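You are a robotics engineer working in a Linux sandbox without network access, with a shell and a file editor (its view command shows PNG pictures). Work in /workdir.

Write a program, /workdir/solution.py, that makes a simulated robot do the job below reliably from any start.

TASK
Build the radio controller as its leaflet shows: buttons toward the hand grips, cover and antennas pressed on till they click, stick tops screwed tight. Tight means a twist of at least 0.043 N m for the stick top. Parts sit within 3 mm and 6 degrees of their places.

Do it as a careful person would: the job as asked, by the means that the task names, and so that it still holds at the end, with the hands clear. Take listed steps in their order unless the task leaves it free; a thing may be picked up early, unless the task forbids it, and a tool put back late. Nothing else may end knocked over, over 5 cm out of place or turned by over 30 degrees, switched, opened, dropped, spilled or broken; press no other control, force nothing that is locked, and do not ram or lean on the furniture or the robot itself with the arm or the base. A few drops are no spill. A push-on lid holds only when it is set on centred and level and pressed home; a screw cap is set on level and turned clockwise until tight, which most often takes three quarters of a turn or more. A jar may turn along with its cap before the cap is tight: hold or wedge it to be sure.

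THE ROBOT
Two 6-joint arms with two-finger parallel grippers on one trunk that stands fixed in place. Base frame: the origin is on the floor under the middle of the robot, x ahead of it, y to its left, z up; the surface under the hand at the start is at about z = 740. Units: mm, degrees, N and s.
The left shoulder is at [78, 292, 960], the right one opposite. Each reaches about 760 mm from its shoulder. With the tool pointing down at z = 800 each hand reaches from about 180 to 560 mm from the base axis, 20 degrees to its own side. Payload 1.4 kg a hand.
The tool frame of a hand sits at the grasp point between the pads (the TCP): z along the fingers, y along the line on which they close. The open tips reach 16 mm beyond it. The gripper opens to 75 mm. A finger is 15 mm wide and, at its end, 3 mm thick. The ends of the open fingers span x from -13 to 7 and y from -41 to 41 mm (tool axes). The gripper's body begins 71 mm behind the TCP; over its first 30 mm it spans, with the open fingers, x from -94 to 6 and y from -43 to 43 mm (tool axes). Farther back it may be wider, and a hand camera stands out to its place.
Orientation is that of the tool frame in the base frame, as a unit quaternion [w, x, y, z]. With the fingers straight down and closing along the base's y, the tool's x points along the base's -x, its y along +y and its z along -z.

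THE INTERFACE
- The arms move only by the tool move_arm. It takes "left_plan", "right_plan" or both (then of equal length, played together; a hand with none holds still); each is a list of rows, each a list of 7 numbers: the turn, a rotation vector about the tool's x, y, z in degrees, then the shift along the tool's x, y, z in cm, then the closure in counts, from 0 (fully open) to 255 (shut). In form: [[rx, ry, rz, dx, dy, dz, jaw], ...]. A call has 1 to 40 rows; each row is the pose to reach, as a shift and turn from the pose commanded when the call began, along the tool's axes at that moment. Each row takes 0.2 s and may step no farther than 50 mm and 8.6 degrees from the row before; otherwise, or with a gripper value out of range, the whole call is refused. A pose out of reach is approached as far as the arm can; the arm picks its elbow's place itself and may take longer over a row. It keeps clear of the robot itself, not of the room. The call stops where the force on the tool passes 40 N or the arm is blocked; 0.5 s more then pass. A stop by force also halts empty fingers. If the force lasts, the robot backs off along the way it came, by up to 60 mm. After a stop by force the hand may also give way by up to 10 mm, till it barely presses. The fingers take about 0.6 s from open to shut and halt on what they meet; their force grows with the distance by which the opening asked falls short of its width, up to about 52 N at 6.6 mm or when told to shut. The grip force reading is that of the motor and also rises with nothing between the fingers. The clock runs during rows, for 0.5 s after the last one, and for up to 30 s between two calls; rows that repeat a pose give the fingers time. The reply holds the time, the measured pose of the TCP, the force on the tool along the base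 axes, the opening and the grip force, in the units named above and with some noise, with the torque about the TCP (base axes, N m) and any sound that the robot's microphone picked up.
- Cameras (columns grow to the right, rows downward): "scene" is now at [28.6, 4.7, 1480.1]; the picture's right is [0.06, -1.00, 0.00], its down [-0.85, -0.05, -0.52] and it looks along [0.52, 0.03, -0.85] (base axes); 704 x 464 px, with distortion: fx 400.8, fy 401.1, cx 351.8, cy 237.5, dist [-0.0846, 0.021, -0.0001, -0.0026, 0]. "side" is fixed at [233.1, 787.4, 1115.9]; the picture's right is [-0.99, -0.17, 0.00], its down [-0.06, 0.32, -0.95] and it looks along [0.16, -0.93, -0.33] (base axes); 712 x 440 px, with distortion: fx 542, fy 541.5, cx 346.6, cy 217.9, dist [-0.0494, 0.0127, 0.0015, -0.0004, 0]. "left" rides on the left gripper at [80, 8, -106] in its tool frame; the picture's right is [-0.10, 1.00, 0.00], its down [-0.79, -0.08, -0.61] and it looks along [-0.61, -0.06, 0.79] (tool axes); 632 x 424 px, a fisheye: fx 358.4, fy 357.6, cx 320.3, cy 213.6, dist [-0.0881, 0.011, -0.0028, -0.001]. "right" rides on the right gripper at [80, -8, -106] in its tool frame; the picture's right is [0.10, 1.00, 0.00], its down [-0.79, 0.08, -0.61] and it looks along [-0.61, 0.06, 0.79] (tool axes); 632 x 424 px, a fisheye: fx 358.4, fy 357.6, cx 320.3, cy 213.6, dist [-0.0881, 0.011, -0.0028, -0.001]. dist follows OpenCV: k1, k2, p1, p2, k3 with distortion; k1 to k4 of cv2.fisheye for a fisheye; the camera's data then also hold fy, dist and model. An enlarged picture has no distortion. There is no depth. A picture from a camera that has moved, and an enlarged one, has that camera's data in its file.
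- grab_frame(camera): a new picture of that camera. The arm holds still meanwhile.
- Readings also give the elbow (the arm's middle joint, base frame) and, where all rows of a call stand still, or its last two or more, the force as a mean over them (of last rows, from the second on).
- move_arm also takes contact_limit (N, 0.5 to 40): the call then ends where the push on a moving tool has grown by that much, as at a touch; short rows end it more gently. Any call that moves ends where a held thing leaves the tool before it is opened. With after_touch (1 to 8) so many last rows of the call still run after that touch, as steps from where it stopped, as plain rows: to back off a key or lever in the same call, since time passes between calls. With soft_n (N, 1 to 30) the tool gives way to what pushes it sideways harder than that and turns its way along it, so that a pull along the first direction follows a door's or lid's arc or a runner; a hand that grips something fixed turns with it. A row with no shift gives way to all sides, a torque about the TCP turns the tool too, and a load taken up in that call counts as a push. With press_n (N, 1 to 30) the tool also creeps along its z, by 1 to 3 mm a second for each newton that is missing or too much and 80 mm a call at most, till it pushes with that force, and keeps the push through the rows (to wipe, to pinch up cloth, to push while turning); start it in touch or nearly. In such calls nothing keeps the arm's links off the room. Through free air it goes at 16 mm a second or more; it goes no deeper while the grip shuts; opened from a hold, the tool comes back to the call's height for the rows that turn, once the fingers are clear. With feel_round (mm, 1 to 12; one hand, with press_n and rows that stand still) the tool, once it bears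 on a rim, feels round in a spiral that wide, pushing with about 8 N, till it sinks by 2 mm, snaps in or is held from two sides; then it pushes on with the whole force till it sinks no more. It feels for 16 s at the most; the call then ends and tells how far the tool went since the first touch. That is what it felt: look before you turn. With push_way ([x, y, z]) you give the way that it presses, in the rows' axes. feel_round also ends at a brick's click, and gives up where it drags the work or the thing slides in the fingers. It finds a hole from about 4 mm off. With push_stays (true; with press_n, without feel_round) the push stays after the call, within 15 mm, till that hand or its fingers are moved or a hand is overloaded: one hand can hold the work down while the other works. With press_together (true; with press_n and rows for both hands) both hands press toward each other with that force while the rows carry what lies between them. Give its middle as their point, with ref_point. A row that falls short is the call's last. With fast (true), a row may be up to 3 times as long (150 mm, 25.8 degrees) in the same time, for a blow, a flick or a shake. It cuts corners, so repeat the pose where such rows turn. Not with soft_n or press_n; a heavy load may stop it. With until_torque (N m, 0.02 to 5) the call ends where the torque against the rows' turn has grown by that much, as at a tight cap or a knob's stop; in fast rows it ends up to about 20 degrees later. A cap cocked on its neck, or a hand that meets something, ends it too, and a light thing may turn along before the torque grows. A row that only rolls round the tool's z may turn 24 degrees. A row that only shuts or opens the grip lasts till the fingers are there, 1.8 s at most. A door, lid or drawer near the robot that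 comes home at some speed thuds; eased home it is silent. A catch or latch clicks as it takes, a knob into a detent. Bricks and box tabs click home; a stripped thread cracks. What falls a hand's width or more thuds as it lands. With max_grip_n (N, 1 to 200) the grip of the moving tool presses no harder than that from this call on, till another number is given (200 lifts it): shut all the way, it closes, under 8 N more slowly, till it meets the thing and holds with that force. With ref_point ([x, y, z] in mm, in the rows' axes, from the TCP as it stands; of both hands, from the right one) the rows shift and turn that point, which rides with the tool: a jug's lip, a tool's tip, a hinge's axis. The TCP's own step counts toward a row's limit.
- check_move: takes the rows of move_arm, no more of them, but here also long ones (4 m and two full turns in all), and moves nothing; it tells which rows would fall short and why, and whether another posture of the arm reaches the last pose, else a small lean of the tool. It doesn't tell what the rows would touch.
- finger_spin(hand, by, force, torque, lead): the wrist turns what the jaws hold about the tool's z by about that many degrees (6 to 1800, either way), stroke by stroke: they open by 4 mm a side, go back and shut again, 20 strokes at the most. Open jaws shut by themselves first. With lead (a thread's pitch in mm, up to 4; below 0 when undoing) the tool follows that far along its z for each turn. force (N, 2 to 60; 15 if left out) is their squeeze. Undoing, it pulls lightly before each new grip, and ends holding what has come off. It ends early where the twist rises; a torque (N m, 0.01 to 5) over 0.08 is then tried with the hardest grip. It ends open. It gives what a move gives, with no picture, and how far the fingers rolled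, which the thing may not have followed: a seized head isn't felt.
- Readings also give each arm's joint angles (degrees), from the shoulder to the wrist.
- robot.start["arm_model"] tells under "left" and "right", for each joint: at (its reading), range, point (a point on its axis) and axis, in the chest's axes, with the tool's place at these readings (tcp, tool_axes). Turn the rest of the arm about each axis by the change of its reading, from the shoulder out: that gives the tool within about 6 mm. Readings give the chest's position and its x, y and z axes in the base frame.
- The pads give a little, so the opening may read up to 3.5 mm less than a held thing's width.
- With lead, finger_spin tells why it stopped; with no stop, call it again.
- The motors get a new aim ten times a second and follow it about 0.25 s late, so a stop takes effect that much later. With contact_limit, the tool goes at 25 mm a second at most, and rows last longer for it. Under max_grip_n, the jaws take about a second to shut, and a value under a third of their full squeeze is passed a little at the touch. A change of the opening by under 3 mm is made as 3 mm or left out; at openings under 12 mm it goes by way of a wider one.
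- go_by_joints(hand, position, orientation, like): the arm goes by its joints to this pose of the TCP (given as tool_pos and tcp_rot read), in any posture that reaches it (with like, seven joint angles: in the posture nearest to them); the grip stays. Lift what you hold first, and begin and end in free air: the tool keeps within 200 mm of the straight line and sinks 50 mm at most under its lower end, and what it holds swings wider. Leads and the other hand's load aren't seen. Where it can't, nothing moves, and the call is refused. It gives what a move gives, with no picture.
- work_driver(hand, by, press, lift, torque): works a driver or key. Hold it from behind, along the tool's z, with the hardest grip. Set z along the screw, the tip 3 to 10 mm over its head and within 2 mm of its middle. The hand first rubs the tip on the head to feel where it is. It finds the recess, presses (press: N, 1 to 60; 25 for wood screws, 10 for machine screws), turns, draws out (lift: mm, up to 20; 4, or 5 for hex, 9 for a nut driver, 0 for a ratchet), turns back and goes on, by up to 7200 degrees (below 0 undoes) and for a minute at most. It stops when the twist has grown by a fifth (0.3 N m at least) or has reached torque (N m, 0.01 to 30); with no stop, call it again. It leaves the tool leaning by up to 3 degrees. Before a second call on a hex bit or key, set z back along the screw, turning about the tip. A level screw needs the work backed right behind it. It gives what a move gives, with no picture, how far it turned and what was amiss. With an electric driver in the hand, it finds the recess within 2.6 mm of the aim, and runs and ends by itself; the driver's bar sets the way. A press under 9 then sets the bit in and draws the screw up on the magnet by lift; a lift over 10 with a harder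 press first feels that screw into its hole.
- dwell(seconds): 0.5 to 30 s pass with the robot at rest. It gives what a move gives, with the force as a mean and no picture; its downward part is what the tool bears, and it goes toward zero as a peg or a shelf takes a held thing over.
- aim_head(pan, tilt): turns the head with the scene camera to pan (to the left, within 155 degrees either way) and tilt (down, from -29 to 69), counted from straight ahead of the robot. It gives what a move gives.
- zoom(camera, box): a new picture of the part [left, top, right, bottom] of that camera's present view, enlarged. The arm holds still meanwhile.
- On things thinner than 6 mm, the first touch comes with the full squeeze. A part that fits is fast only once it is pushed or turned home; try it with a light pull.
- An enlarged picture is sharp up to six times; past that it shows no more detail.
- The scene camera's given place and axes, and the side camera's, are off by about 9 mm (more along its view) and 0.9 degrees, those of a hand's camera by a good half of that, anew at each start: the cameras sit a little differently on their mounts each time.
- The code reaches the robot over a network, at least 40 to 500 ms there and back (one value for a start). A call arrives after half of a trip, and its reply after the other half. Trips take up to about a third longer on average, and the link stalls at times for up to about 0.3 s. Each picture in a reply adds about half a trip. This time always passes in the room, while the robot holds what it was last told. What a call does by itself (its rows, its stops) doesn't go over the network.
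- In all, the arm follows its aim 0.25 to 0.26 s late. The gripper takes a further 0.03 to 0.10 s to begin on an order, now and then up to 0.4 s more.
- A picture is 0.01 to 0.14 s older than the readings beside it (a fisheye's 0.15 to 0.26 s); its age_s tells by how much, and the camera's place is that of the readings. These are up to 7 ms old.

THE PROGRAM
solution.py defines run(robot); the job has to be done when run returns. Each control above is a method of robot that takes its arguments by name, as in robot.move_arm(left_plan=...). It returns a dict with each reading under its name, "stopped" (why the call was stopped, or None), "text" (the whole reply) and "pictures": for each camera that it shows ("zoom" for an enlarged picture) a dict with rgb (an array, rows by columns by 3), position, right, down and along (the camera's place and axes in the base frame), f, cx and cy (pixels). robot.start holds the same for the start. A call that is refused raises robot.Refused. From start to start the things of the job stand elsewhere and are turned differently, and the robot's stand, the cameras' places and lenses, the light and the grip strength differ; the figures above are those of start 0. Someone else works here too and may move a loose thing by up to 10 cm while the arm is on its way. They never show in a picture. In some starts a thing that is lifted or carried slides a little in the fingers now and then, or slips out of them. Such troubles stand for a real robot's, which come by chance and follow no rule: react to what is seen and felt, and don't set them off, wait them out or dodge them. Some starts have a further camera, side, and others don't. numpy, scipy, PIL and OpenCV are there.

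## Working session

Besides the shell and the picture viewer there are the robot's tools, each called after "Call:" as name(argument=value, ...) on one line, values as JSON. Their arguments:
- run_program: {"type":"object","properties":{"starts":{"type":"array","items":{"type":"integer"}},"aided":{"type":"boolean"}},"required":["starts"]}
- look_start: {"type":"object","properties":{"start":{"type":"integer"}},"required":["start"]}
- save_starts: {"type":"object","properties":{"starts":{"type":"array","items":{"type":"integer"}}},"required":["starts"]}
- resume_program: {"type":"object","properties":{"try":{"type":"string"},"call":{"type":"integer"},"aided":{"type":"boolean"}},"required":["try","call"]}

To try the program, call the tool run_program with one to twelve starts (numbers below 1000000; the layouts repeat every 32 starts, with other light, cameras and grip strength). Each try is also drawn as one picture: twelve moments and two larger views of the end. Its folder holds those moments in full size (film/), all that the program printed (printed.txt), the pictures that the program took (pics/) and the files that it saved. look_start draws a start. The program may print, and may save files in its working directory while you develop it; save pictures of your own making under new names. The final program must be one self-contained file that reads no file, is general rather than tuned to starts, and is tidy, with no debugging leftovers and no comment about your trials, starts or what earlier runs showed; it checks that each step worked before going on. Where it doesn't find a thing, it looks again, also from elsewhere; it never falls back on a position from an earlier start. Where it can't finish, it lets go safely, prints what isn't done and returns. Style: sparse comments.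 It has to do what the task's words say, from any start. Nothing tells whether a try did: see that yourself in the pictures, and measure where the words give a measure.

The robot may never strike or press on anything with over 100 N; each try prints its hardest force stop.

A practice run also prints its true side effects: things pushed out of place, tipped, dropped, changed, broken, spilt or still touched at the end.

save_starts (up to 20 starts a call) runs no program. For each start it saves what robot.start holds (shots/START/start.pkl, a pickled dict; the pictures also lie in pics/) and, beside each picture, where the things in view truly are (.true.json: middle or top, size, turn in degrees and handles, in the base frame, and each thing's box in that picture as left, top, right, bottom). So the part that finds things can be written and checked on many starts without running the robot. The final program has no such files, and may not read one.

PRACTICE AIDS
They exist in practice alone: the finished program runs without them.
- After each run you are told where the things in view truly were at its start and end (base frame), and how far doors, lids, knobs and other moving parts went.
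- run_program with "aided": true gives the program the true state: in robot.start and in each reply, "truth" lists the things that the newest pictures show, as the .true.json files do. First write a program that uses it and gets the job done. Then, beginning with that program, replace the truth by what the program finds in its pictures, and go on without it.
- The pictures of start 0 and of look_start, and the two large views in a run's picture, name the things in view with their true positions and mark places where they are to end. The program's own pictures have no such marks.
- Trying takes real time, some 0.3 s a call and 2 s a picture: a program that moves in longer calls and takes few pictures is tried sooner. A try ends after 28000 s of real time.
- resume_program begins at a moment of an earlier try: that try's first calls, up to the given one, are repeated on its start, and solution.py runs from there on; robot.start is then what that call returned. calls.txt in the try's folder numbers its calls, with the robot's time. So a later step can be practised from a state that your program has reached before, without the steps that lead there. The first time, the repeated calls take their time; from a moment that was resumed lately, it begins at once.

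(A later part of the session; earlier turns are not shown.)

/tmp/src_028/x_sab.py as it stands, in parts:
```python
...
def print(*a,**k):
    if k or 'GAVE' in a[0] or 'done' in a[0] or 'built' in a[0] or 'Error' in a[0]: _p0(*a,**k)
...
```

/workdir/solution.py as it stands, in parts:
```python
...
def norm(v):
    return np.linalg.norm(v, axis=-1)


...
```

Call:
run_program(starts=[352,353,355,356,357,358,360,366,367,368,369,379])

```text
start 352: the program ran to its end; ended at 962 s after 605 calls; force stops 0; side effects: none; picture: runs/030_start352/film.png
truly, at the start (base frame, mm): controller shell middle [408.0, 98.0, 752.0], turned -43.0 degrees; red stick gimbal middle [551.0, 103.0, 762.0], turned -38.0 degrees; blue stick gimbal middle [468.0, 183.0, 762.0], turned -127.0 degrees; yellow controller battery middle [575.0, -44.0, 750.0], turned -7.0 degrees; orange radio module middle [612.0, -120.0, 753.0], turned 82.0 degrees; stick top middle [521.0, -103.0, 749.0], turned 122.0 degrees; stick top middle [280.0, 57.0, 749.0], turned -152.0 degrees; white face cover middle [401.0, -92.0, 747.0], turned -47.0 degrees; black rod antenna middle [613.0, 14.0, 790.0], turned -36.0 degrees; black rod antenna middle [657.0, -18.0, 790.0], turned -36.0 degrees; radio controller leaflet middle [599.0, 308.0, 873.0], turned -52.0 degrees; brass thumb nut middle [232.0, 458.0, 746.0], turned -45.0 degrees; brass thumb nut middle [278.0, 504.0, 746.0], turned -45.0 degrees; antenna peg strip middle [635.0, -2.0, 748.0], turned -36.0 degrees; red dust cap middle [331.0, 557.0, 747.0], turned -45.0 degrees; orange cell grid middle [151.0, 554.0, 744.0], turned -45.0 degrees
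truly, at the end (base frame, mm): controller shell middle [408.0, 98.0, 752.0], turned -44.0 degrees; red stick gimbal middle [377.0, 132.0, 767.0], turned 45.0 degrees; blue stick gimbal middle [443.0, 69.0, 767.0], turned -45.0 degrees; yellow controller battery middle [410.0, 100.0, 755.0], turned -44.0 degrees; orange radio module middle [440.0, 131.0, 758.0], turned -44.0 degrees; stick top middle [443.0, 69.0, 790.0], turned -74.0 degrees; stick top middle [377.0, 132.0, 790.0], turned 162.0 degrees; white face cover middle [410.0, 101.0, 763.0], turned -44.0 degrees; black rod antenna middle [401.0, 169.0, 798.0], turned 54.0 degrees; black rod antenna middle [479.0, 95.0, 798.0], turned -82.0 degrees; brass thumb nut middle [232.0, 458.0, 746.0], turned -45.0 degrees; brass thumb nut middle [278.0, 504.0, 746.0], turned -45.0 degrees; red dust cap middle [331.0, 557.0, 747.0], turned -45.0 degrees; orange cell grid middle [151.0, 554.0, 744.0], turned -45.0 degrees; radio controller leaflet middle [599.0, 308.0, 873.0], turned -52.0 degrees; blue contact board middle [228.0, 631.0, 744.0], turned -45.0 degrees
The controller is built.

start 353: the program ran to its end; ended at 1021 s after 575 calls; force stops 0; side effects: none; picture: runs/030_start353/film.png
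truly, at the start (base frame, mm): controller shell middle [335.0, -127.0, 752.0], turned -87.0 degrees; red stick gimbal middle [307.0, 60.0, 762.0], turned -21.0 degrees; blue stick gimbal middle [231.0, 36.0, 762.0], turned 163.0 degrees; yellow controller battery middle [241.0, -296.0, 750.0], turned -153.0 degrees; orange radio module middle [240.0, -385.0, 753.0], turned 110.0 degrees; stick top middle [434.0, -189.0, 749.0], turned -12.0 degrees; stick top middle [207.0, -36.0, 749.0], turned -121.0 degrees; white face cover middle [223.0, -165.0, 747.0], turned -90.0 degrees; black rod antenna middle [386.0, -300.0, 790.0], turned -110.0 degrees; black rod antenna middle [368.0, -350.0, 790.0], turned -110.0 degrees; antenna peg strip middle [377.0, -325.0, 748.0], turned -110.0 degrees; radio controller leaflet middle [584.0, -126.0, 873.0], turned -91.0 degrees; brass thumb nut middle [488.0, 260.0, 746.0], turned -90.0 degrees
truly, at the end (base frame, mm): controller shell middle [334.0, -127.0, 752.0], turned -88.0 degrees; red stick gimbal middle [335.0, -81.0, 767.0], turned 91.0 degrees; blue stick gimbal middle [339.0, -172.0, 767.0], turned -89.0 degrees; yellow controller battery middle [338.0, -127.0, 755.0], turned -88.0 degrees; orange radio module middle [380.0, -125.0, 758.0], turned -88.0 degrees; stick top middle [339.0, -172.0, 790.0], turned -89.0 degrees; stick top middle [335.0, -81.0, 790.0], turned -33.0 degrees; white face cover middle [337.0, -126.0, 763.0], turned -88.0 degrees; black rod antenna middle [378.0, -71.0, 798.0], turned 9.0 degrees; black rod antenna middle [383.0, -179.0, 798.0], turned -66.0 degrees; antenna peg strip middle [377.0, -325.0, 748.0], turned -110.0 degrees; brass thumb nut middle [488.0, 260.0, 746.0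], turned -90.0 degrees; orange cell grid middle [498.0, 385.0, 744.0], turned -90.0 degrees; brass thumb nut middle [553.0, 260.0, 746.0], turned -90.0 degrees; radio controller leaflet middle [584.0, -126.0, 873.0], turned -91.0 degrees; blue contact board middle [608.0, 385.0, 744.0], turned -90.0 degrees
The controller is built.

start 355: the program ran to its end; ended at 980 s after 591 calls; force stops 0; side effects: none; picture: runs/030_start355/film.png
truly, at the start (base frame, mm): controller shell middle [312.0, 99.0, 752.0], turned 83.0 degrees; red stick gimbal middle [243.0, 298.0, 762.0], turned -163.0 degrees; blue stick gimbal middle [419.0, 216.0, 762.0], turned 36.0 degrees; yellow controller battery middle [561.0, -88.0, 750.0], turned -100.0 degrees; orange radio module middle [386.0, -73.0, 753.0], turned -152.0 degrees; stick top middle [481.0, -71.0, 749.0], turned -149.0 degrees; stick top middle [510.0, 138.0, 749.0], turned 44.0 degrees; white face cover middle [470.0, -184.0, 747.0], turned -52.0 degrees; black rod antenna middle [468.0, 14.0, 790.0], turned -42.0 degrees; black rod antenna middle [508.0, -23.0, 790.0], turned -42.0 degrees; antenna peg strip middle [488.0, -5.0, 748.0], turned -42.0 degrees; radio controller leaflet middle [641.0, 248.0, 873.0], turned -44.0 degrees; brass thumb nut middle [196.0, 494.0, 746.0], turned -45.0 degrees; brass thumb nut middle [242.0, 540.0, 746.0], turned -45.0 degrees; red dust cap middle [295.0, 593.0, 747.0], turned -45.0 degrees
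truly, at the end (base frame, mm): controller shell middle [312.0, 99.0, 752.0], turned 82.0 degrees; red stick gimbal middle [303.0, 54.0, 767.0], turned 171.0 degrees; blue stick gimbal middle [316.0, 145.0, 767.0], turned 171.0 degrees; yellow controller battery middle [309.0, 99.0, 755.0], turned 82.0 degrees; orange radio module middle [267.0, 105.0, 758.0], turned -98.0 degrees; stick top middle [303.0, 54.0, 790.0], turned 150.0 degrees; stick top middle [316.0, 145.0, 790.0], turned -33.0 degrees; white face cover middle [310.0, 99.0, 763.0], turned 82.0 degrees; black rod antenna middle [260.0, 52.0, 798.0], turned -162.0 degrees; black rod antenna middle [274.0, 159.0, 798.0], turned -13.0 degrees; brass thumb nut middle [196.0, 494.0, 746.0], turned -45.0 degrees; brass thumb nut middle [242.0, 540.0, 746.0], turned -45.0 degrees; red dust cap middle [295.0, 593.0, 747.0], turned -45.0 degrees; orange cell grid middle [115.0, 589.0, 744.0], turned -45.0 degrees; radio controller leaflet middle [641.0, 248.0, 873.0], turned -44.0 degrees; antenna peg strip middle [488.0, -5.0, 748.0], turned -42.0 degrees
The controller is built.

start 356: the program ran to its end; ended at 1130 s after 609 calls; force stops 0; side effects: none; picture: runs/030_start356/film.png
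truly, at the start (base frame, mm): controller shell middle [382.0, 143.0, 752.0], turned 99.0 degrees; red stick gimbal middle [220.0, 202.0, 762.0], turned 139.0 degrees; blue stick gimbal middle [240.0, 348.0, 762.0], turned 24.0 degrees; yellow controller battery middle [617.0, 62.0, 750.0], turned -76.0 degrees; orange radio module middle [494.0, -56.0, 753.0], turned -50.0 degrees; stick top middle [478.0, -98.0, 749.0], turned 131.0 degrees; stick top middle [398.0, -77.0, 749.0], turned 74.0 degrees; white face cover middle [234.0, 63.0, 747.0], turned -35.0 degrees; black rod antenna middle [513.0, 28.0, 790.0], turned -36.0 degrees; black rod antenna middle [557.0, -3.0, 790.0], turned -36.0 degrees; radio controller leaflet middle [573.0, 330.0, 873.0], turned -47.0 degrees; antenna peg strip middle [535.0, 12.0, 748.0], turned -36.0 degrees; brass thumb nut middle [196.0, 494.0, 746.0], turned -45.0 degrees; brass thumb nut middle [242.0, 540.0, 746.0], turned -45.0 degrees; red dust cap middle [295.0, 593.0, 747.0], turned -45.0 degrees
truly, at the end (base frame, mm): controller shell middle [382.0, 143.0, 752.0], turned 99.0 degrees; red stick gimbal middle [387.0, 97.0, 767.0], turned 98.0 degrees; blue stick gimbal middle [372.0, 188.0, 767.0], turned 98.0 degrees; yellow controller battery middle [380.0, 142.0, 755.0], turned 99.0 degrees; orange radio module middle [337.0, 135.0, 758.0], turned 99.0 degrees; stick top middle [372.0, 188.0, 790.0], turned 174.0 degrees; stick top middle [387.0, 97.0, 790.0], turned -107.0 degrees; white face cover middle [380.0, 142.0, 763.0], turned 99.0 degrees; black rod antenna middle [345.0, 82.0, 798.0], turned 99.0 degrees; black rod antenna middle [329.0, 189.0, 798.0], turned -21.0 degrees; brass thumb nut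 middle [196.0, 494.0, 746.0], turned -45.0 degrees; brass thumb nut middle [242.0, 540.0, 746.0], turned -45.0 degrees; red dust cap middle [295.0, 593.0, 747.0], turned -45.0 degrees; radio controller leaflet middle [573.0, 330.0, 873.0], turned -47.0 degrees; orange cell grid middle [115.0, 589.0, 744.0], turned -45.0 degrees; blue contact board middle [193.0, 667.0, 744.0], turned -45.0 degrees
The controller is built.

start 357: the program ran to its end; ended at 1006 s after 656 calls; force stops 0; side effects: none; picture: runs/030_start357/film.png
truly, at the start (base frame, mm): controller shell middle [450.0, 53.0, 752.0], turned -71.0 degrees; red stick gimbal middle [296.0, 251.0, 762.0], turned -101.0 degrees; blue stick gimbal middle [394.0, 245.0, 762.0], turned 172.0 degrees; yellow controller battery middle [297.0, 148.0, 750.0], turned -152.0 degrees; orange radio module middle [645.0, -201.0, 753.0], turned -122.0 degrees; stick top middle [689.0, -86.0, 749.0], turned 145.0 degrees; stick top middle [299.0, -27.0, 749.0], turned 71.0 degrees; white face cover middle [530.0, -157.0, 747.0], turned 145.0 degrees; black rod antenna middle [589.0, -9.0, 790.0], turned -54.0 degrees; black rod antenna middle [621.0, -53.0, 790.0], turned -54.0 degrees; brass thumb nut middle [267.0, 423.0, 746.0], turned -45.0 degrees; antenna peg strip middle [605.0, -31.0, 748.0], turned -54.0 degrees; radio controller leaflet middle [702.0, 129.0, 873.0], turned -48.0 degrees; brass thumb nut middle [313.0, 469.0, 746.0], turned -45.0 degrees
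truly, at the end (base frame, mm): controller shell middle [450.0, 53.0, 752.0], turned -71.0 degrees; red stick gimbal middle [438.0, 97.0, 767.0], turned 108.0 degrees; blue stick gimbal middle [468.0, 10.0, 767.0], turned 18.0 degrees; yellow controller battery middle [453.0, 54.0, 755.0], turned 109.0 degrees; orange radio module middle [493.0, 68.0, 758.0], turned -71.0 degrees; stick top middle [468.0, 10.0, 790.0], turned -141.0 degrees; stick top middle [438.0, 97.0, 790.0], turned 70.0 degrees; white face cover middle [453.0, 54.0, 763.0], turned -71.0 degrees; black rod antenna middle [476.0, 119.0, 798.0], turned -39.0 degrees; black rod antenna middle [511.0, 17.0, 798.0], turned -39.0 degrees; brass thumb nut middle [267.0, 423.0, 746.0], turned -45.0 degrees; brass thumb nut middle [313.0, 469.0, 746.0], turned -45.0 degrees; orange cell grid middle [186.0, 518.0, 744.0], turned -45.0 degrees; red dust cap middle [366.0, 522.0, 747.0], turned -45.0 degrees; blue contact board middle [264.0, 596.0, 744.0], turned -45.0 degrees; grey pack lid middle [327.0, 660.0, 748.0], turned -45.0 degrees
battery: left arm: stopped in row 5 (left hand): the held thing left the tool
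The controller is built.

start 358: the program ran to its end; ended at 973 s after 590 calls; force stops 0; side effects: none; picture: runs/030_start358/film.png
truly, at the start (base frame, mm): controller shell middle [465.0, 121.0, 752.0], turned 63.0 degrees; red stick gimbal middle [304.0, 313.0, 762.0], turned -127.0 degrees; blue stick gimbal middle [304.0, 193.0, 762.0], turned 18.0 degrees; yellow controller battery middle [543.0, -79.0, 750.0], turned -86.0 degrees; orange radio module middle [462.0, -128.0, 753.0], turned -37.0 degrees; stick top middle [369.0, 212.0, 749.0], turned 64.0 degrees; stick top middle [638.0, -156.0, 749.0], turned 10.0 degrees; white face cover middle [378.0, 4.0, 747.0], turned -47.0 degrees; black rod antenna middle [579.0, 49.0, 790.0], turned -68.0 degrees; black rod antenna middle [599.0, -1.0, 790.0], turned -68.0 degrees; antenna peg strip middle [589.0, 24.0, 748.0], turned -68.0 degrees; radio controller leaflet middle [614.0, 338.0, 873.0], turned -53.0 degrees; brass thumb nut middle [267.0, 494.0, 746.0], turned -45.0 degrees; brass thumb nut middle [313.0, 540.0, 746.0], turned -45.0 degrees
truly, at the end (base frame, mm): controller shell middle [466.0, 120.0, 752.0], turned 63.0 degrees; red stick gimbal middle [443.0, 81.0, 767.0], turned 62.0 degrees; blue stick gimbal middle [485.0, 163.0, 767.0], turned -28.0 degrees; yellow controller battery middle [464.0, 122.0, 755.0], turned -117.0 degrees; orange radio module middle [426.0, 141.0, 758.0], turned 63.0 degrees; stick top middle [443.0, 81.0, 790.0], turned 63.0 degrees; stick top middle [485.0, 163.0, 790.0], turned 70.0 degrees; white face cover middle [464.0, 122.0, 763.0], turned 63.0 degrees; black rod antenna middle [401.0, 93.0, 798.0], turned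 -68.0 degrees; black rod antenna middle [450.0, 190.0, 798.0], turned -38.0 degrees; brass thumb nut middle [267.0, 494.0, 746.0], turned -45.0 degrees; brass thumb nut middle [313.0, 540.0, 746.0], turned -45.0 degrees; orange cell grid middle [186.0, 589.0, 744.0], turned -45.0 degrees; red dust cap middle [366.0, 593.0, 747.0], turned -45.0 degrees; radio controller leaflet middle [614.0, 338.0, 873.0], turned -53.0 degrees; blue contact board middle [263.0, 667.0, 744.0], turned -45.0 degrees
The controller is built.

start 360: the program ran to its end; ended at 928 s after 605 calls; force stops 0; side effects: none; picture: runs/030_start360/film.png
truly, at the start (base frame, mm): controller shell middle [433.0, -385.0, 752.0], turned 81.0 degrees; red stick gimbal middle [350.0, -172.0, 762.0], turned -133.0 degrees; blue stick gimbal middle [439.0, -50.0, 762.0], turned 69.0 degrees; yellow controller battery middle [304.0, -419.0, 750.0], turned -118.0 degrees; orange radio module middle [499.0, -554.0, 753.0], turned 126.0 degrees; stick top middle [229.0, -346.0, 749.0], turned -4.0 degrees; stick top middle [443.0, -649.0, 749.0], turned 48.0 degrees; white face cover middle [221.0, -449.0, 747.0], turned 86.0 degrees; black rod antenna middle [359.0, -523.0, 790.0], turned -94.0 degrees; black rod antenna middle [355.0, -577.0, 790.0], turned -94.0 degrees; antenna peg strip middle [357.0, -550.0, 748.0], turned -94.0 degrees; brass thumb nut middle [488.0, 60.0, 746.0], turned -90.0 degrees; radio controller leaflet middle [653.0, -376.0, 873.0], turned -86.0 degrees; brass thumb nut middle [553.0, 60.0, 746.0], turned -90.0 degrees; orange cell grid middle [498.0, 185.0, 744.0], turned -90.0 degrees; red dust cap middle [628.0, 60.0, 747.0], turned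 -90.0 degrees
truly, at the end (base frame, mm): controller shell middle [433.0, -385.0, 752.0], turned 80.0 degrees; red stick gimbal middle [422.0, -430.0, 767.0], turned 169.0 degrees; blue stick gimbal middle [437.0, -339.0, 767.0], turned 169.0 degrees; yellow controller battery middle [430.0, -385.0, 755.0], turned -100.0 degrees; orange radio module middle [388.0, -377.0, 758.0], turned 80.0 degrees; stick top middle [422.0, -430.0, 790.0], turned -20.0 degrees; stick top middle [437.0, -339.0, 790.0], turned 93.0 degrees; white face cover middle [430.0, -384.0, 763.0], turned 81.0 degrees; black rod antenna middle [379.0, -430.0, 798.0], turned 71.0 degrees; black rod antenna middle [396.0, -324.0, 798.0], turned -63.0 degrees; antenna peg strip middle [357.0, -550.0, 748.0], turned -94.0 degrees; orange cell grid middle [498.0, 185.0, 744.0], turned -90.0 degrees; brass thumb nut middle [488.0, 60.0, 746.0], turned -90.0 degrees; pack case middle [548.0, 335.0, 793.0], turned -90.0 degrees; purple cell middle [492.0, 498.0, 780.0], turned 10.0 degrees; radio controller leaflet middle [653.0, -376.0, 873.0], turned -86.0 degrees
The controller is built.

start 366: the program ran to its end; ended at 1058 s after 649 calls; force stops 0; side effects: none; picture: runs/030_start366/film.png
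truly, at the start (base frame, mm): controller shell middle [491.0, 23.0, 752.0], turned -47.0 degrees; red stick gimbal middle [290.0, 138.0, 762.0], turned -140.0 degrees; blue stick gimbal middle [371.0, 127.0, 762.0], turned 132.0 degrees; yellow controller battery middle [339.0, 74.0, 750.0], turned 33.0 degrees; orange radio module middle [663.0, -149.0, 753.0], turned 36.0 degrees; stick top middle [437.0, -141.0, 749.0], turned 98.0 degrees; stick top middle [483.0, -137.0, 749.0], turned 22.0 degrees; white face cover middle [353.0, -51.0, 747.0], turned -34.0 degrees; black rod antenna middle [594.0, -55.0, 790.0], turned -62.0 degrees; black rod antenna middle [619.0, -103.0, 790.0], turned -62.0 degrees; radio controller leaflet middle [596.0, 258.0, 873.0], turned -60.0 degrees; brass thumb nut middle [267.0, 423.0, 746.0], turned -45.0 degrees; antenna peg strip middle [607.0, -79.0, 748.0], turned -62.0 degrees; brass thumb nut middle [313.0, 469.0, 746.0], turned -45.0 degrees
truly, at the end (base frame, mm): controller shell middle [490.0, 22.0, 752.0], turned -48.0 degrees; red stick gimbal middle [461.0, 58.0, 767.0], turned -138.0 degrees; blue stick gimbal middle [523.0, -10.0, 767.0], turned 131.0 degrees; yellow controller battery middle [492.0, 24.0, 755.0], turned -47.0 degrees; orange radio module middle [524.0, 53.0, 758.0], turned -48.0 degrees; stick top middle [523.0, -10.0, 790.0], turned 140.0 degrees; stick top middle [461.0, 58.0, 790.0], turned -131.0 degrees; white face cover middle [492.0, 24.0, 763.0], turned -48.0 degrees; black rod antenna middle [487.0, 93.0, 798.0], turned -62.0 degrees; black rod antenna middle [560.0, 13.0, 798.0], turned -77.0 degrees; brass thumb nut middle [267.0, 423.0, 746.0], turned -45.0 degrees; brass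 thumb nut middle [313.0, 469.0, 746.0], turned -45.0 degrees; orange cell grid middle [186.0, 518.0, 744.0], turned -45.0 degrees; red dust cap middle [366.0, 522.0, 747.0], turned -45.0 degrees; blue contact board middle [264.0, 596.0, 744.0], turned -45.0 degrees; radio controller leaflet middle [596.0, 258.0, 873.0], turned -60.0 degrees
battery: things have been moved
The controller is built.

start 367: the program ran to its end; ended at 1205 s after 608 calls; force stops 0; side effects: none; picture: runs/030_start367/film.png
truly, at the start (base frame, mm): controller shell middle [391.0, 100.0, 752.0], turned -38.0 degrees; red stick gimbal middle [363.0, 323.0, 762.0], turned -4.0 degrees; blue stick gimbal middle [293.0, 224.0, 762.0], turned 145.0 degrees; yellow controller battery middle [443.0, -144.0, 750.0], turned -138.0 degrees; orange radio module middle [636.0, 69.0, 753.0], turned 17.0 degrees; stick top middle [538.0, 46.0, 749.0], turned 135.0 degrees; stick top middle [562.0, -129.0, 749.0], turned -116.0 degrees; white face cover middle [308.0, -24.0, 747.0], turned -49.0 degrees; black rod antenna middle [492.0, -28.0, 790.0], turned -68.0 degrees; black rod antenna middle [512.0, -78.0, 790.0], turned -68.0 degrees; radio controller leaflet middle [606.0, 315.0, 873.0], turned -45.0 degrees; antenna peg strip middle [502.0, -53.0, 748.0], turned -68.0 degrees; brass thumb nut middle [196.0, 494.0, 746.0], turned -45.0 degrees; brass thumb nut middle [242.0, 540.0, 746.0], turned -45.0 degrees; red dust cap middle [295.0, 593.0, 747.0], turned -45.0 degrees
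truly, at the end (base frame, mm): controller shell middle [392.0, 100.0, 752.0], turned -37.0 degrees; red stick gimbal middle [357.0, 131.0, 767.0], turned -38.0 degrees; blue stick gimbal middle [430.0, 75.0, 767.0], turned 142.0 degrees; yellow controller battery middle [394.0, 103.0, 755.0], turned -37.0 degrees; orange radio module middle [419.0, 137.0, 758.0], turned 143.0 degrees; stick top middle [357.0, 131.0, 790.0], turned -90.0 degrees; stick top middle [430.0, 75.0, 790.0], turned 123.0 degrees; white face cover middle [394.0, 103.0, 763.0], turned -37.0 degrees; black rod antenna middle [377.0, 170.0, 798.0], turned -38.0 degrees; black rod antenna middle [463.0, 104.0, 798.0], turned -53.0 degrees; brass thumb nut middle [196.0, 494.0, 746.0], turned -45.0 degrees; brass thumb nut middle [242.0, 540.0, 746.0], turned -45.0 degrees; red dust cap middle [295.0, 593.0, 747.0], turned -45.0 degrees; orange cell grid middle [115.0, 589.0, 744.0], turned -45.0 degrees; radio controller leaflet middle [606.0, 315.0, 873.0], turned -45.0 degrees; antenna peg strip middle [502.0, -53.0, 748.0], turned -68.0 degrees
The controller is built.

start 368: the program ran to its end; ended at 1064 s after 584 calls; force stops 0; side effects: none; picture: runs/030_start368/film.png
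truly, at the start (base frame, mm): controller shell middle [399.0, 141.0, 752.0], turned -156.0 degrees; red stick gimbal middle [292.0, 476.0, 762.0], turned -48.0 degrees; blue stick gimbal middle [232.0, 301.0, 762.0], turned -131.0 degrees; yellow controller battery middle [535.0, 82.0, 750.0], turned 101.0 degrees; orange radio module middle [419.0, -122.0, 753.0], turned -50.0 degrees; stick top middle [248.0, 235.0, 749.0], turned -73.0 degrees; stick top middle [488.0, -164.0, 749.0], turned 99.0 degrees; white face cover middle [287.0, 37.0, 747.0], turned -52.0 degrees; black rod antenna middle [471.0, 16.0, 790.0], turned -77.0 degrees; black rod antenna middle [483.0, -37.0, 790.0], turned -77.0 degrees; antenna peg strip middle [477.0, -10.0, 748.0], turned -77.0 degrees; radio controller leaflet middle [570.0, 307.0, 873.0], turned -49.0 degrees; brass thumb nut middle [161.0, 529.0, 746.0], turned -45.0 degrees
truly, at the end (base frame, mm): controller shell middle [399.0, 142.0, 752.0], turned -156.0 degrees; red stick gimbal middle [443.0, 158.0, 767.0], turned -67.0 degrees; blue stick gimbal middle [359.0, 120.0, 767.0], turned -67.0 degrees; yellow controller battery middle [401.0, 139.0, 755.0], turned 24.0 degrees; orange radio module middle [418.0, 100.0, 758.0], turned 24.0 degrees; stick top middle [443.0, 158.0, 790.0], turned -104.0 degrees; stick top middle [359.0, 120.0, 790.0], turned 66.0 degrees; white face cover middle [401.0, 139.0, 763.0], turned -156.0 degrees; black rod antenna middle [467.0, 122.0, 798.0], turned -121.0 degrees; black rod antenna middle [369.0, 78.0, 798.0], turned 148.0 degrees; brass thumb nut middle [161.0, 529.0, 746.0], turned -45.0 degrees; brass thumb nut middle [207.0, 575.0, 746.0], turned -45.0 degrees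; radio controller leaflet middle [570.0, 307.0, 873.0], turned -49.0 degrees; red dust cap middle [260.0, 628.0, 747.0], turned -45.0 degrees; antenna peg strip middle [477.0, -10.0, 748.0], turned -77.0 degrees; orange cell grid middle [80.0, 624.0, 744.0], turned -45.0 degrees
top of the blue stick: things have been moved
The controller is built.

start 369: the program ran to its end; ended at 867 s after 558 calls; force stops 0; side effects: none; picture: runs/030_start369/film.png
truly, at the start (base frame, mm): controller shell middle [432.0, 164.0, 752.0], turned 120.0 degrees; red stick gimbal middle [407.0, 335.0, 762.0], turned -75.0 degrees; blue stick gimbal middle [209.0, 270.0, 762.0], turned -30.0 degrees; yellow controller battery middle [479.0, -139.0, 750.0], turned -135.0 degrees; orange radio module middle [575.0, 117.0, 753.0], turned 12.0 degrees; stick top middle [247.0, 158.0, 749.0], turned 53.0 degrees; stick top middle [268.0, 108.0, 749.0], turned 64.0 degrees; white face cover middle [362.0, 5.0, 747.0], turned 143.0 degrees; black rod antenna middle [521.0, 42.0, 790.0], turned -76.0 degrees; black rod antenna middle [534.0, -10.0, 790.0], turned -76.0 degrees; brass thumb nut middle [232.0, 529.0, 746.0], turned -45.0 degrees; antenna peg strip middle [527.0, 16.0, 748.0], turned -76.0 degrees; radio controller leaflet middle [608.0, 382.0, 873.0], turned -55.0 degrees; brass thumb nut middle [278.0, 575.0, 746.0], turned -45.0 degrees; red dust cap middle [331.0, 628.0, 747.0], turned -45.0 degrees; orange cell grid middle [151.0, 624.0, 744.0], turned -45.0 degrees
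truly, at the end (base frame, mm): controller shell middle [433.0, 164.0, 752.0], turned 120.0 degrees; red stick gimbal middle [453.0, 122.0, 767.0], turned -152.0 degrees; blue stick gimbal middle [407.0, 202.0, 767.0], turned 28.0 degrees; yellow controller battery middle [430.0, 162.0, 755.0], turned -60.0 degrees; orange radio module middle [393.0, 141.0, 758.0], turned -61.0 degrees; stick top middle [407.0, 202.0, 790.0], turned 51.0 degrees; stick top middle [453.0, 122.0, 790.0], turned 77.0 degrees; white face cover middle [430.0, 162.0, 763.0], turned 120.0 degrees; black rod antenna middle [419.0, 94.0, 798.0], turned 74.0 degrees; black rod antenna middle [366.0, 188.0, 798.0], turned -16.0 degrees; brass thumb nut middle [232.0, 529.0, 746.0], turned -45.0 degrees; brass thumb nut middle [278.0, 575.0, 746.0], turned -45.0 degrees; red dust cap middle [331.0, 628.0, 747.0], turned -45.0 degrees; radio controller leaflet middle [608.0, 382.0, 873.0], turned -55.0 degrees; orange cell grid middle [151.0, 624.0, 744.0], turned -45.0 degrees; blue contact board middle [228.0, 702.0, 744.0], turned -45.0 degrees
The controller is built.

start 379: the program ran to its end; ended at 1096 s after 641 calls; force stops 0; side effects: none; picture: runs/030_start379/film.png
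truly, at the start (base frame, mm): controller shell middle [520.0, 20.0, 752.0], turned -92.0 degrees; red stick gimbal middle [416.0, 144.0, 762.0], turned 127.0 degrees; blue stick gimbal middle [355.0, 223.0, 762.0], turned 168.0 degrees; yellow controller battery middle [544.0, -171.0, 750.0], turned 96.0 degrees; orange radio module middle [304.0, 16.0, 753.0], turned -66.0 degrees; stick top middle [634.0, -110.0, 749.0], turned 46.0 degrees; stick top middle [545.0, -241.0, 749.0], turned 42.0 degrees; white face cover middle [416.0, -100.0, 747.0], turned -45.0 degrees; black rod antenna middle [696.0, -66.0, 790.0], turned -27.0 degrees; black rod antenna middle [744.0, -91.0, 790.0], turned -27.0 degrees; brass thumb nut middle [303.0, 387.0, 746.0], turned -45.0 degrees; radio controller leaflet middle [630.0, 238.0, 873.0], turned -48.0 degrees; brass thumb nut middle [349.0, 433.0, 746.0], turned -45.0 degrees
truly, at the end (base frame, mm): controller shell middle [519.0, 21.0, 752.0], turned -95.0 degrees; red stick gimbal middle [526.0, 67.0, 767.0], turned -95.0 degrees; blue stick gimbal middle [519.0, -25.0, 767.0], turned -96.0 degrees; yellow controller battery middle [523.0, 21.0, 755.0], turned 85.0 degrees; orange radio module middle [565.0, 17.0, 758.0], turned 85.0 degrees; stick top middle [526.0, 67.0, 790.0], turned 42.0 degrees; stick top middle [519.0, -25.0, 790.0], turned 99.0 degrees; white face cover middle [522.0, 21.0, 763.0], turned -95.0 degrees; black rod antenna middle [570.0, 71.0, 798.0], turned 33.0 degrees; black rod antenna middle [561.0, -37.0, 798.0], turned -12.0 degrees; brass thumb nut middle [303.0, 387.0, 746.0], turned -45.0 degrees; brass thumb nut middle [349.0, 433.0, 746.0], turned -45.0 degrees; orange cell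 grid middle [221.0, 483.0, 744.0], turned -45.0 degrees; pack case middle [151.0, 624.0, 793.0], turned -45.0 degrees; radio controller leaflet middle [630.0, 238.0, 873.0], turned -48.0 degrees
The controller is built.
```

View /workdir/runs/030_start357/film.png

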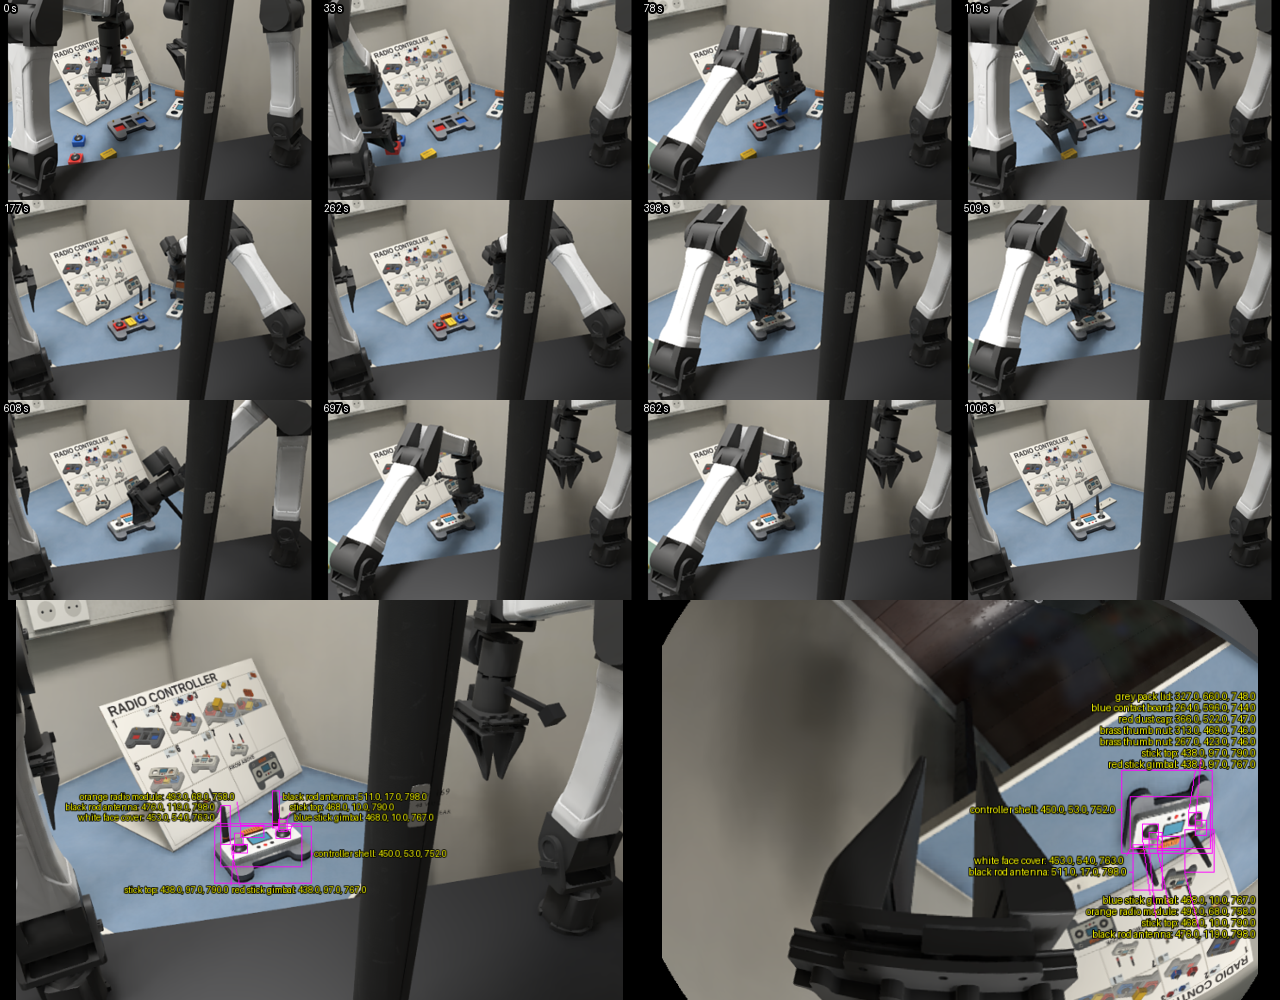

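```bash
cd /workdir/dev; ls /workdir/view | head -80 | tr '\n' ' '; sed -n 1,110p src/c_models.py
```

```text
a.png a16.png f217.png f217b.png m0.png m1.png mats.png odd1.png s.png wb.png 

DECK, FLOOR = 15.9, 4.9
SHOULDER, STEM_TIP, THREAD, PITCH = 36.2, 45.0, 4.2, 0.7
POCKETS = {'red': (-46, 0), 'blue': (46, 0), 'battery': (0, 0), 'module': (0, 43)}
PEGS = ((-54, 43), (54, 43))
# Hue, its sure and its farthest deviation, its least and its sure saturation.
HUES = {'red': (358, 11, 18, 0.22, 0.5), 'orange': (20, 10, 17, 0.3, 0.6), 'yellow': (46, 10, 17, 0.26, 0.55),
        'blue': (219, 14, 22, 0.36, 0.58), 'teal': (198, 10, 17, 0.3, 0.5)}


def grid(*axes):
    return list(itertools.product(*axes))


def shell_shape():
    s = Shape((160, 124, 25), 360, 2.0)
    half = np.vstack([arc(33, -42.8, 7, 90, 0), arc(58.3, -43.6, 18.3, 180, 270),
                      arc(61.7, -43.6, 18.3, 270, 360), arc(63.5, 39.5, 16.5, 0, 90)])
    rim = np.vstack([half, half[::-1] * [-1, 1]])
    s.mark(rim, DECK)
    s.loft([(rim, 0, 0, 0.3), (rim, FLOOR, 0.3, 0), (rim, DECK, 0, 0)], sides=0.3)
    s.paint('any', grid((-72, 72), (-45, -15, 15, 40)) + grid((-55, -36, 36, 55), (-31, 50)), DECK)
    s.solid(oblong(160, 91.8, 16.5, 0, 10.1), 0, DECK)
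    for x, y in PEGS:
        s.solid(oblong(40, 56, 18.3, np.sign(x) * 60, -33.9), 0, DECK)
        s.loft([(circle(3, x, y, 24), DECK, 1, 1), (circle(3, x, y, 24), 22.3, 0, 1), (circle(2.1, x, y, 24), 24.7, 0, 1)])
        s.solid(circle(3, x, y, 8), DECK, 24)
    for name, size in (('red', (40.5, 40.5)), ('blue', (40.5, 40.5)), ('battery', (30.5, 46.5)), ('module', (44.4, 14.4))):
        mouth = oblong(*size, 0, *POCKETS[name])
        s.mark(mouth, DECK)
        s.void(mouth, FLOOR, DECK + 1)
        if name in HUES:
            s.mark(mouth, FLOOR)
            s.paint(name, np.vstack([circle(16, *POCKETS[name], 12), circle(8, *POCKETS[name], 6)]), FLOOR)
    return s


def block_shape(size, height, corner, colour, period, foot=1.2):
    s = Shape(size, period, 1.5)
    w, h = size[:2]
    rim = oblong(w, h, corner)
    s.loft([(oblong(w - 2 * foot, h - 2 * foot, corner - foot), 0, 0, 1), (rim, foot, 0, 1), (rim, height, 0.5, 1)])
    s.solid(rim[np.arange(28) % 7 % 3 == 0], foot, height)
    if height > 10:
        s.paint(colour, oblong(w, h), 0.25 * height, wall=True)
        s.paint(colour, oblong(w, h), 0.75 * height, wall=True)
    return s


def lathe(s, profile):
    """Profile rows: radius, z, inner weight, outer weight."""
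    s.loft([(circle(r, n=32 if r > 2 else 16), *rest) for r, *rest in profile])
    for (r0, z0, *_), (r1, z1, *_) in zip(profile, profile[1:]):
        if z1 - z0 > 1:
            s.solid(circle(r0, n=16), z0 - 0.15, z1 + 0.15, circle(r1, n=16))


def gimbal_shape(colour):
    s = block_shape((40, 40, 45), 21.95, 3.3, colour, 90)
    for x, y in oblong(32, 32):
        s.mark(circle(1.74, x, y, 16), 22.4)
    lathe(s, [(14.3, 22, 1, 1), (14.3, 25.3, 0, 1), (11, 29.2, 0, 1), (4, 31.3, 0.5, 1), (4, 36.2, 0.5, 1)])
    lathe(s, [(2, 36.2, 0, 0), (2, 42.8, 0, 1), (1, 45, 0, 1)])
    s.paint(colour, circle(17.5, n=12), 22)
    return s


def battery_shape():
    s = block_shape((46, 30, 21), 20.6, 2.1, 'yellow', 180)
    s.paint('yellow', grid((-19, -7, 7, 19), (-12, 12)), 20.6)
    return s


def module_shape():
    s = block_shape((44, 14, 26), 25.7, 2.1, 'orange', 180)
    s.paint('orange', grid((-19, 19), (-4, 0, 4)), 25.7)
    for x in range(-15, 16, 5):
        s.mark(oblong(1.65, 9, 0, x), 26.2, 0.5)
    return s


def cover_shape():
    s = Shape((148, 58, 14.5), 360, 2.0)
    rim = oblong(148, 58, 8)
    s.loft([(rim, 0, 0, 0.5), (rim, 14.2, 1, 1)])
    s.solid(rim, 0, 14.2)
    for x in (-46, 46):
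        s.mark(circle(15, x), 14.2)
        s.void(circle(15, x, 0, 16), -1, 15)
    for outline in [oblong(44.1, 28, 0, 0, 8), oblong(38.2, 22.2, 0, 0, 8)] + [circle(4, x, -17, 16) for x in (-14, 0, 14)]:
        s.mark(outline, 14.6)
    s.paint('any', grid((-68, -26, 26, 68), (-20, 0, 20)), 14.2)
    s.paint('teal', grid((-14, 0, 14), (2, 14)), 14.6)
    return s


def top_shape():
    s = Shape((15, 15, 16.7), 0, 1.0, shiny=True)
    lathe(s, [(7.03, 0, 0, 1), (7.03, 10.5, 0.3, 1), (6.9, 10.8, 0, 0), (7.47, 15.55, 0.3, 1), (7.08, 16.6, 1, 1)])
    s.paint('any', circle(4, n=6), 16.7)
    for z in (3, 13):
        s.paint('any', circle(7.6, n=10), z, wall=True)
    return s


def antenna_shape():
    s = Shape((14, 14, 84), 0, 1.5)
    lathe(s, [(6.9, 0, 0, 1), (6.9, 11.7, 0, 1), (6.45, 12, 0, 0), (6.45, 39, 0, 1), (4.45, 81.9, 0, 1), (3, 84, 0, 1)])
    s.loft([(circle(6.6), 16.1, 1, 1), (circle(6.6), 19.3, 1, 1)])
```

```bash
cd /workdir/dev; cat > meas.py <<'E'
import sys,numpy as np
# each line: start | shell x y yaw | red x y yaw | blue | battery | module | cover | top top | antenna antenna
def R(a): a=np.radians(a); return np.array([[np.cos(a),-np.sin(a)],[np.sin(a),np.cos(a)]])
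for l in sys.stdin:
    v=[float(x) for x in l.split()]
    if not v: continue
    s,(sx,sy,sa)=int(v[0]),v[1:4]; o=np.array([sx,sy])+R(sa)@[0,2.9]
    worst=[0,0]
    for k,(seat,per) in enumerate([((-46,0),90),((46,0),90),((0,0),180),((0,43),180),((0,0),360)]):
        x,y,a=v[4+3*k:7+3*k]; e=np.linalg.norm(R(sa).T@([x,y]-o)-seat); da=abs((a-sa+per/2)%per-per/2)
        worst=[max(worst[0],e),max(worst[1],da)]
    for k,seats in enumerate([[(-46,0),(46,0)]]*2+[[(-54,43),(54,43)]]*2):
        p=R(sa).T@(v[19+2*k:21+2*k]-o); worst[0]=max(worst[0],min(np.linalg.norm(p-q) for q in seats))
    print(s,'worst mm %.1f deg %.0f'%tuple(worst))
E
python meas.py <<'E'
352 408 98 -44 377 132 45 443 69 -45 410 100 -44 440 131 -44 410 101 -44 443 69 377 132 401 169 479 95
353 334 -127 -88 335 -81 91 339 -172 -89 338 -127 -88 380 -125 -88 337 -126 -88 339 -172 335 -81 378 -71 383 -179
355 312 99 82 303 54 171 316 145 171 309 99 82 267 105 -98 310 99 82 303 54 316 145 260 52 274 159
356 382 143 99 387 97 98 372 188 98 380 142 99 337 135 99 380 142 99 372 188 387 97 345 82 329 189
357 450 53 -71 438 97 108 468 10 18 453 54 109 493 68 -71 453 54 -71 468 10 438 97 476 119 511 17
358 466 120 63 443 81 62 485 163 -28 464 122 -117 426 141 63 464 122 63 443 81 485 163 401 93 450 190
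360 433 -385 80 422 -430 169 437 -339 169 430 -385 -100 388 -377 80 430 -384 81 422 -430 437 -339 379 -430 396 -324
366 490 22 -48 461 58 -138 523 -10 131 492 24 -47 524 53 -48 492 24 -48 523 -10 461 58 487 93 560 13
367 392 100 -37 357 131 -38 430 75 142 394 103 -37 419 137 143 394 103 -37 357 131 430 75 377 170 463 104
368 399 142 -156 443 158 -67 359 120 -67 401 139 24 418 100 24 401 139 -156 443 158 359 120 467 122 369 78
369 433 164 120 453 122 -152 407 202 28 430 162 -60 393 141 -61 430 162 120 407 202 453 122 419 94 366 188
379 519 21 -95 526 67 -95 519 -25 -96 523 21 85 565 17 85 522 21 -95 526 67 519 -25 570 71 561 -37
E
cmp ../solution.py sol_030.py && echo same
```

```text
352 worst mm 1.5 deg 1
353 worst mm 1.3 deg 1
355 worst mm 1.0 deg 1
356 worst mm 1.0 deg 1
357 worst mm 0.5 deg 1
358 worst mm 1.1 deg 1
360 worst mm 1.2 deg 1
366 worst mm 1.0 deg 1
367 worst mm 1.0 deg 1
368 worst mm 1.1 deg 1
369 worst mm 1.3 deg 2
379 worst mm 1.1 deg 1
same
```

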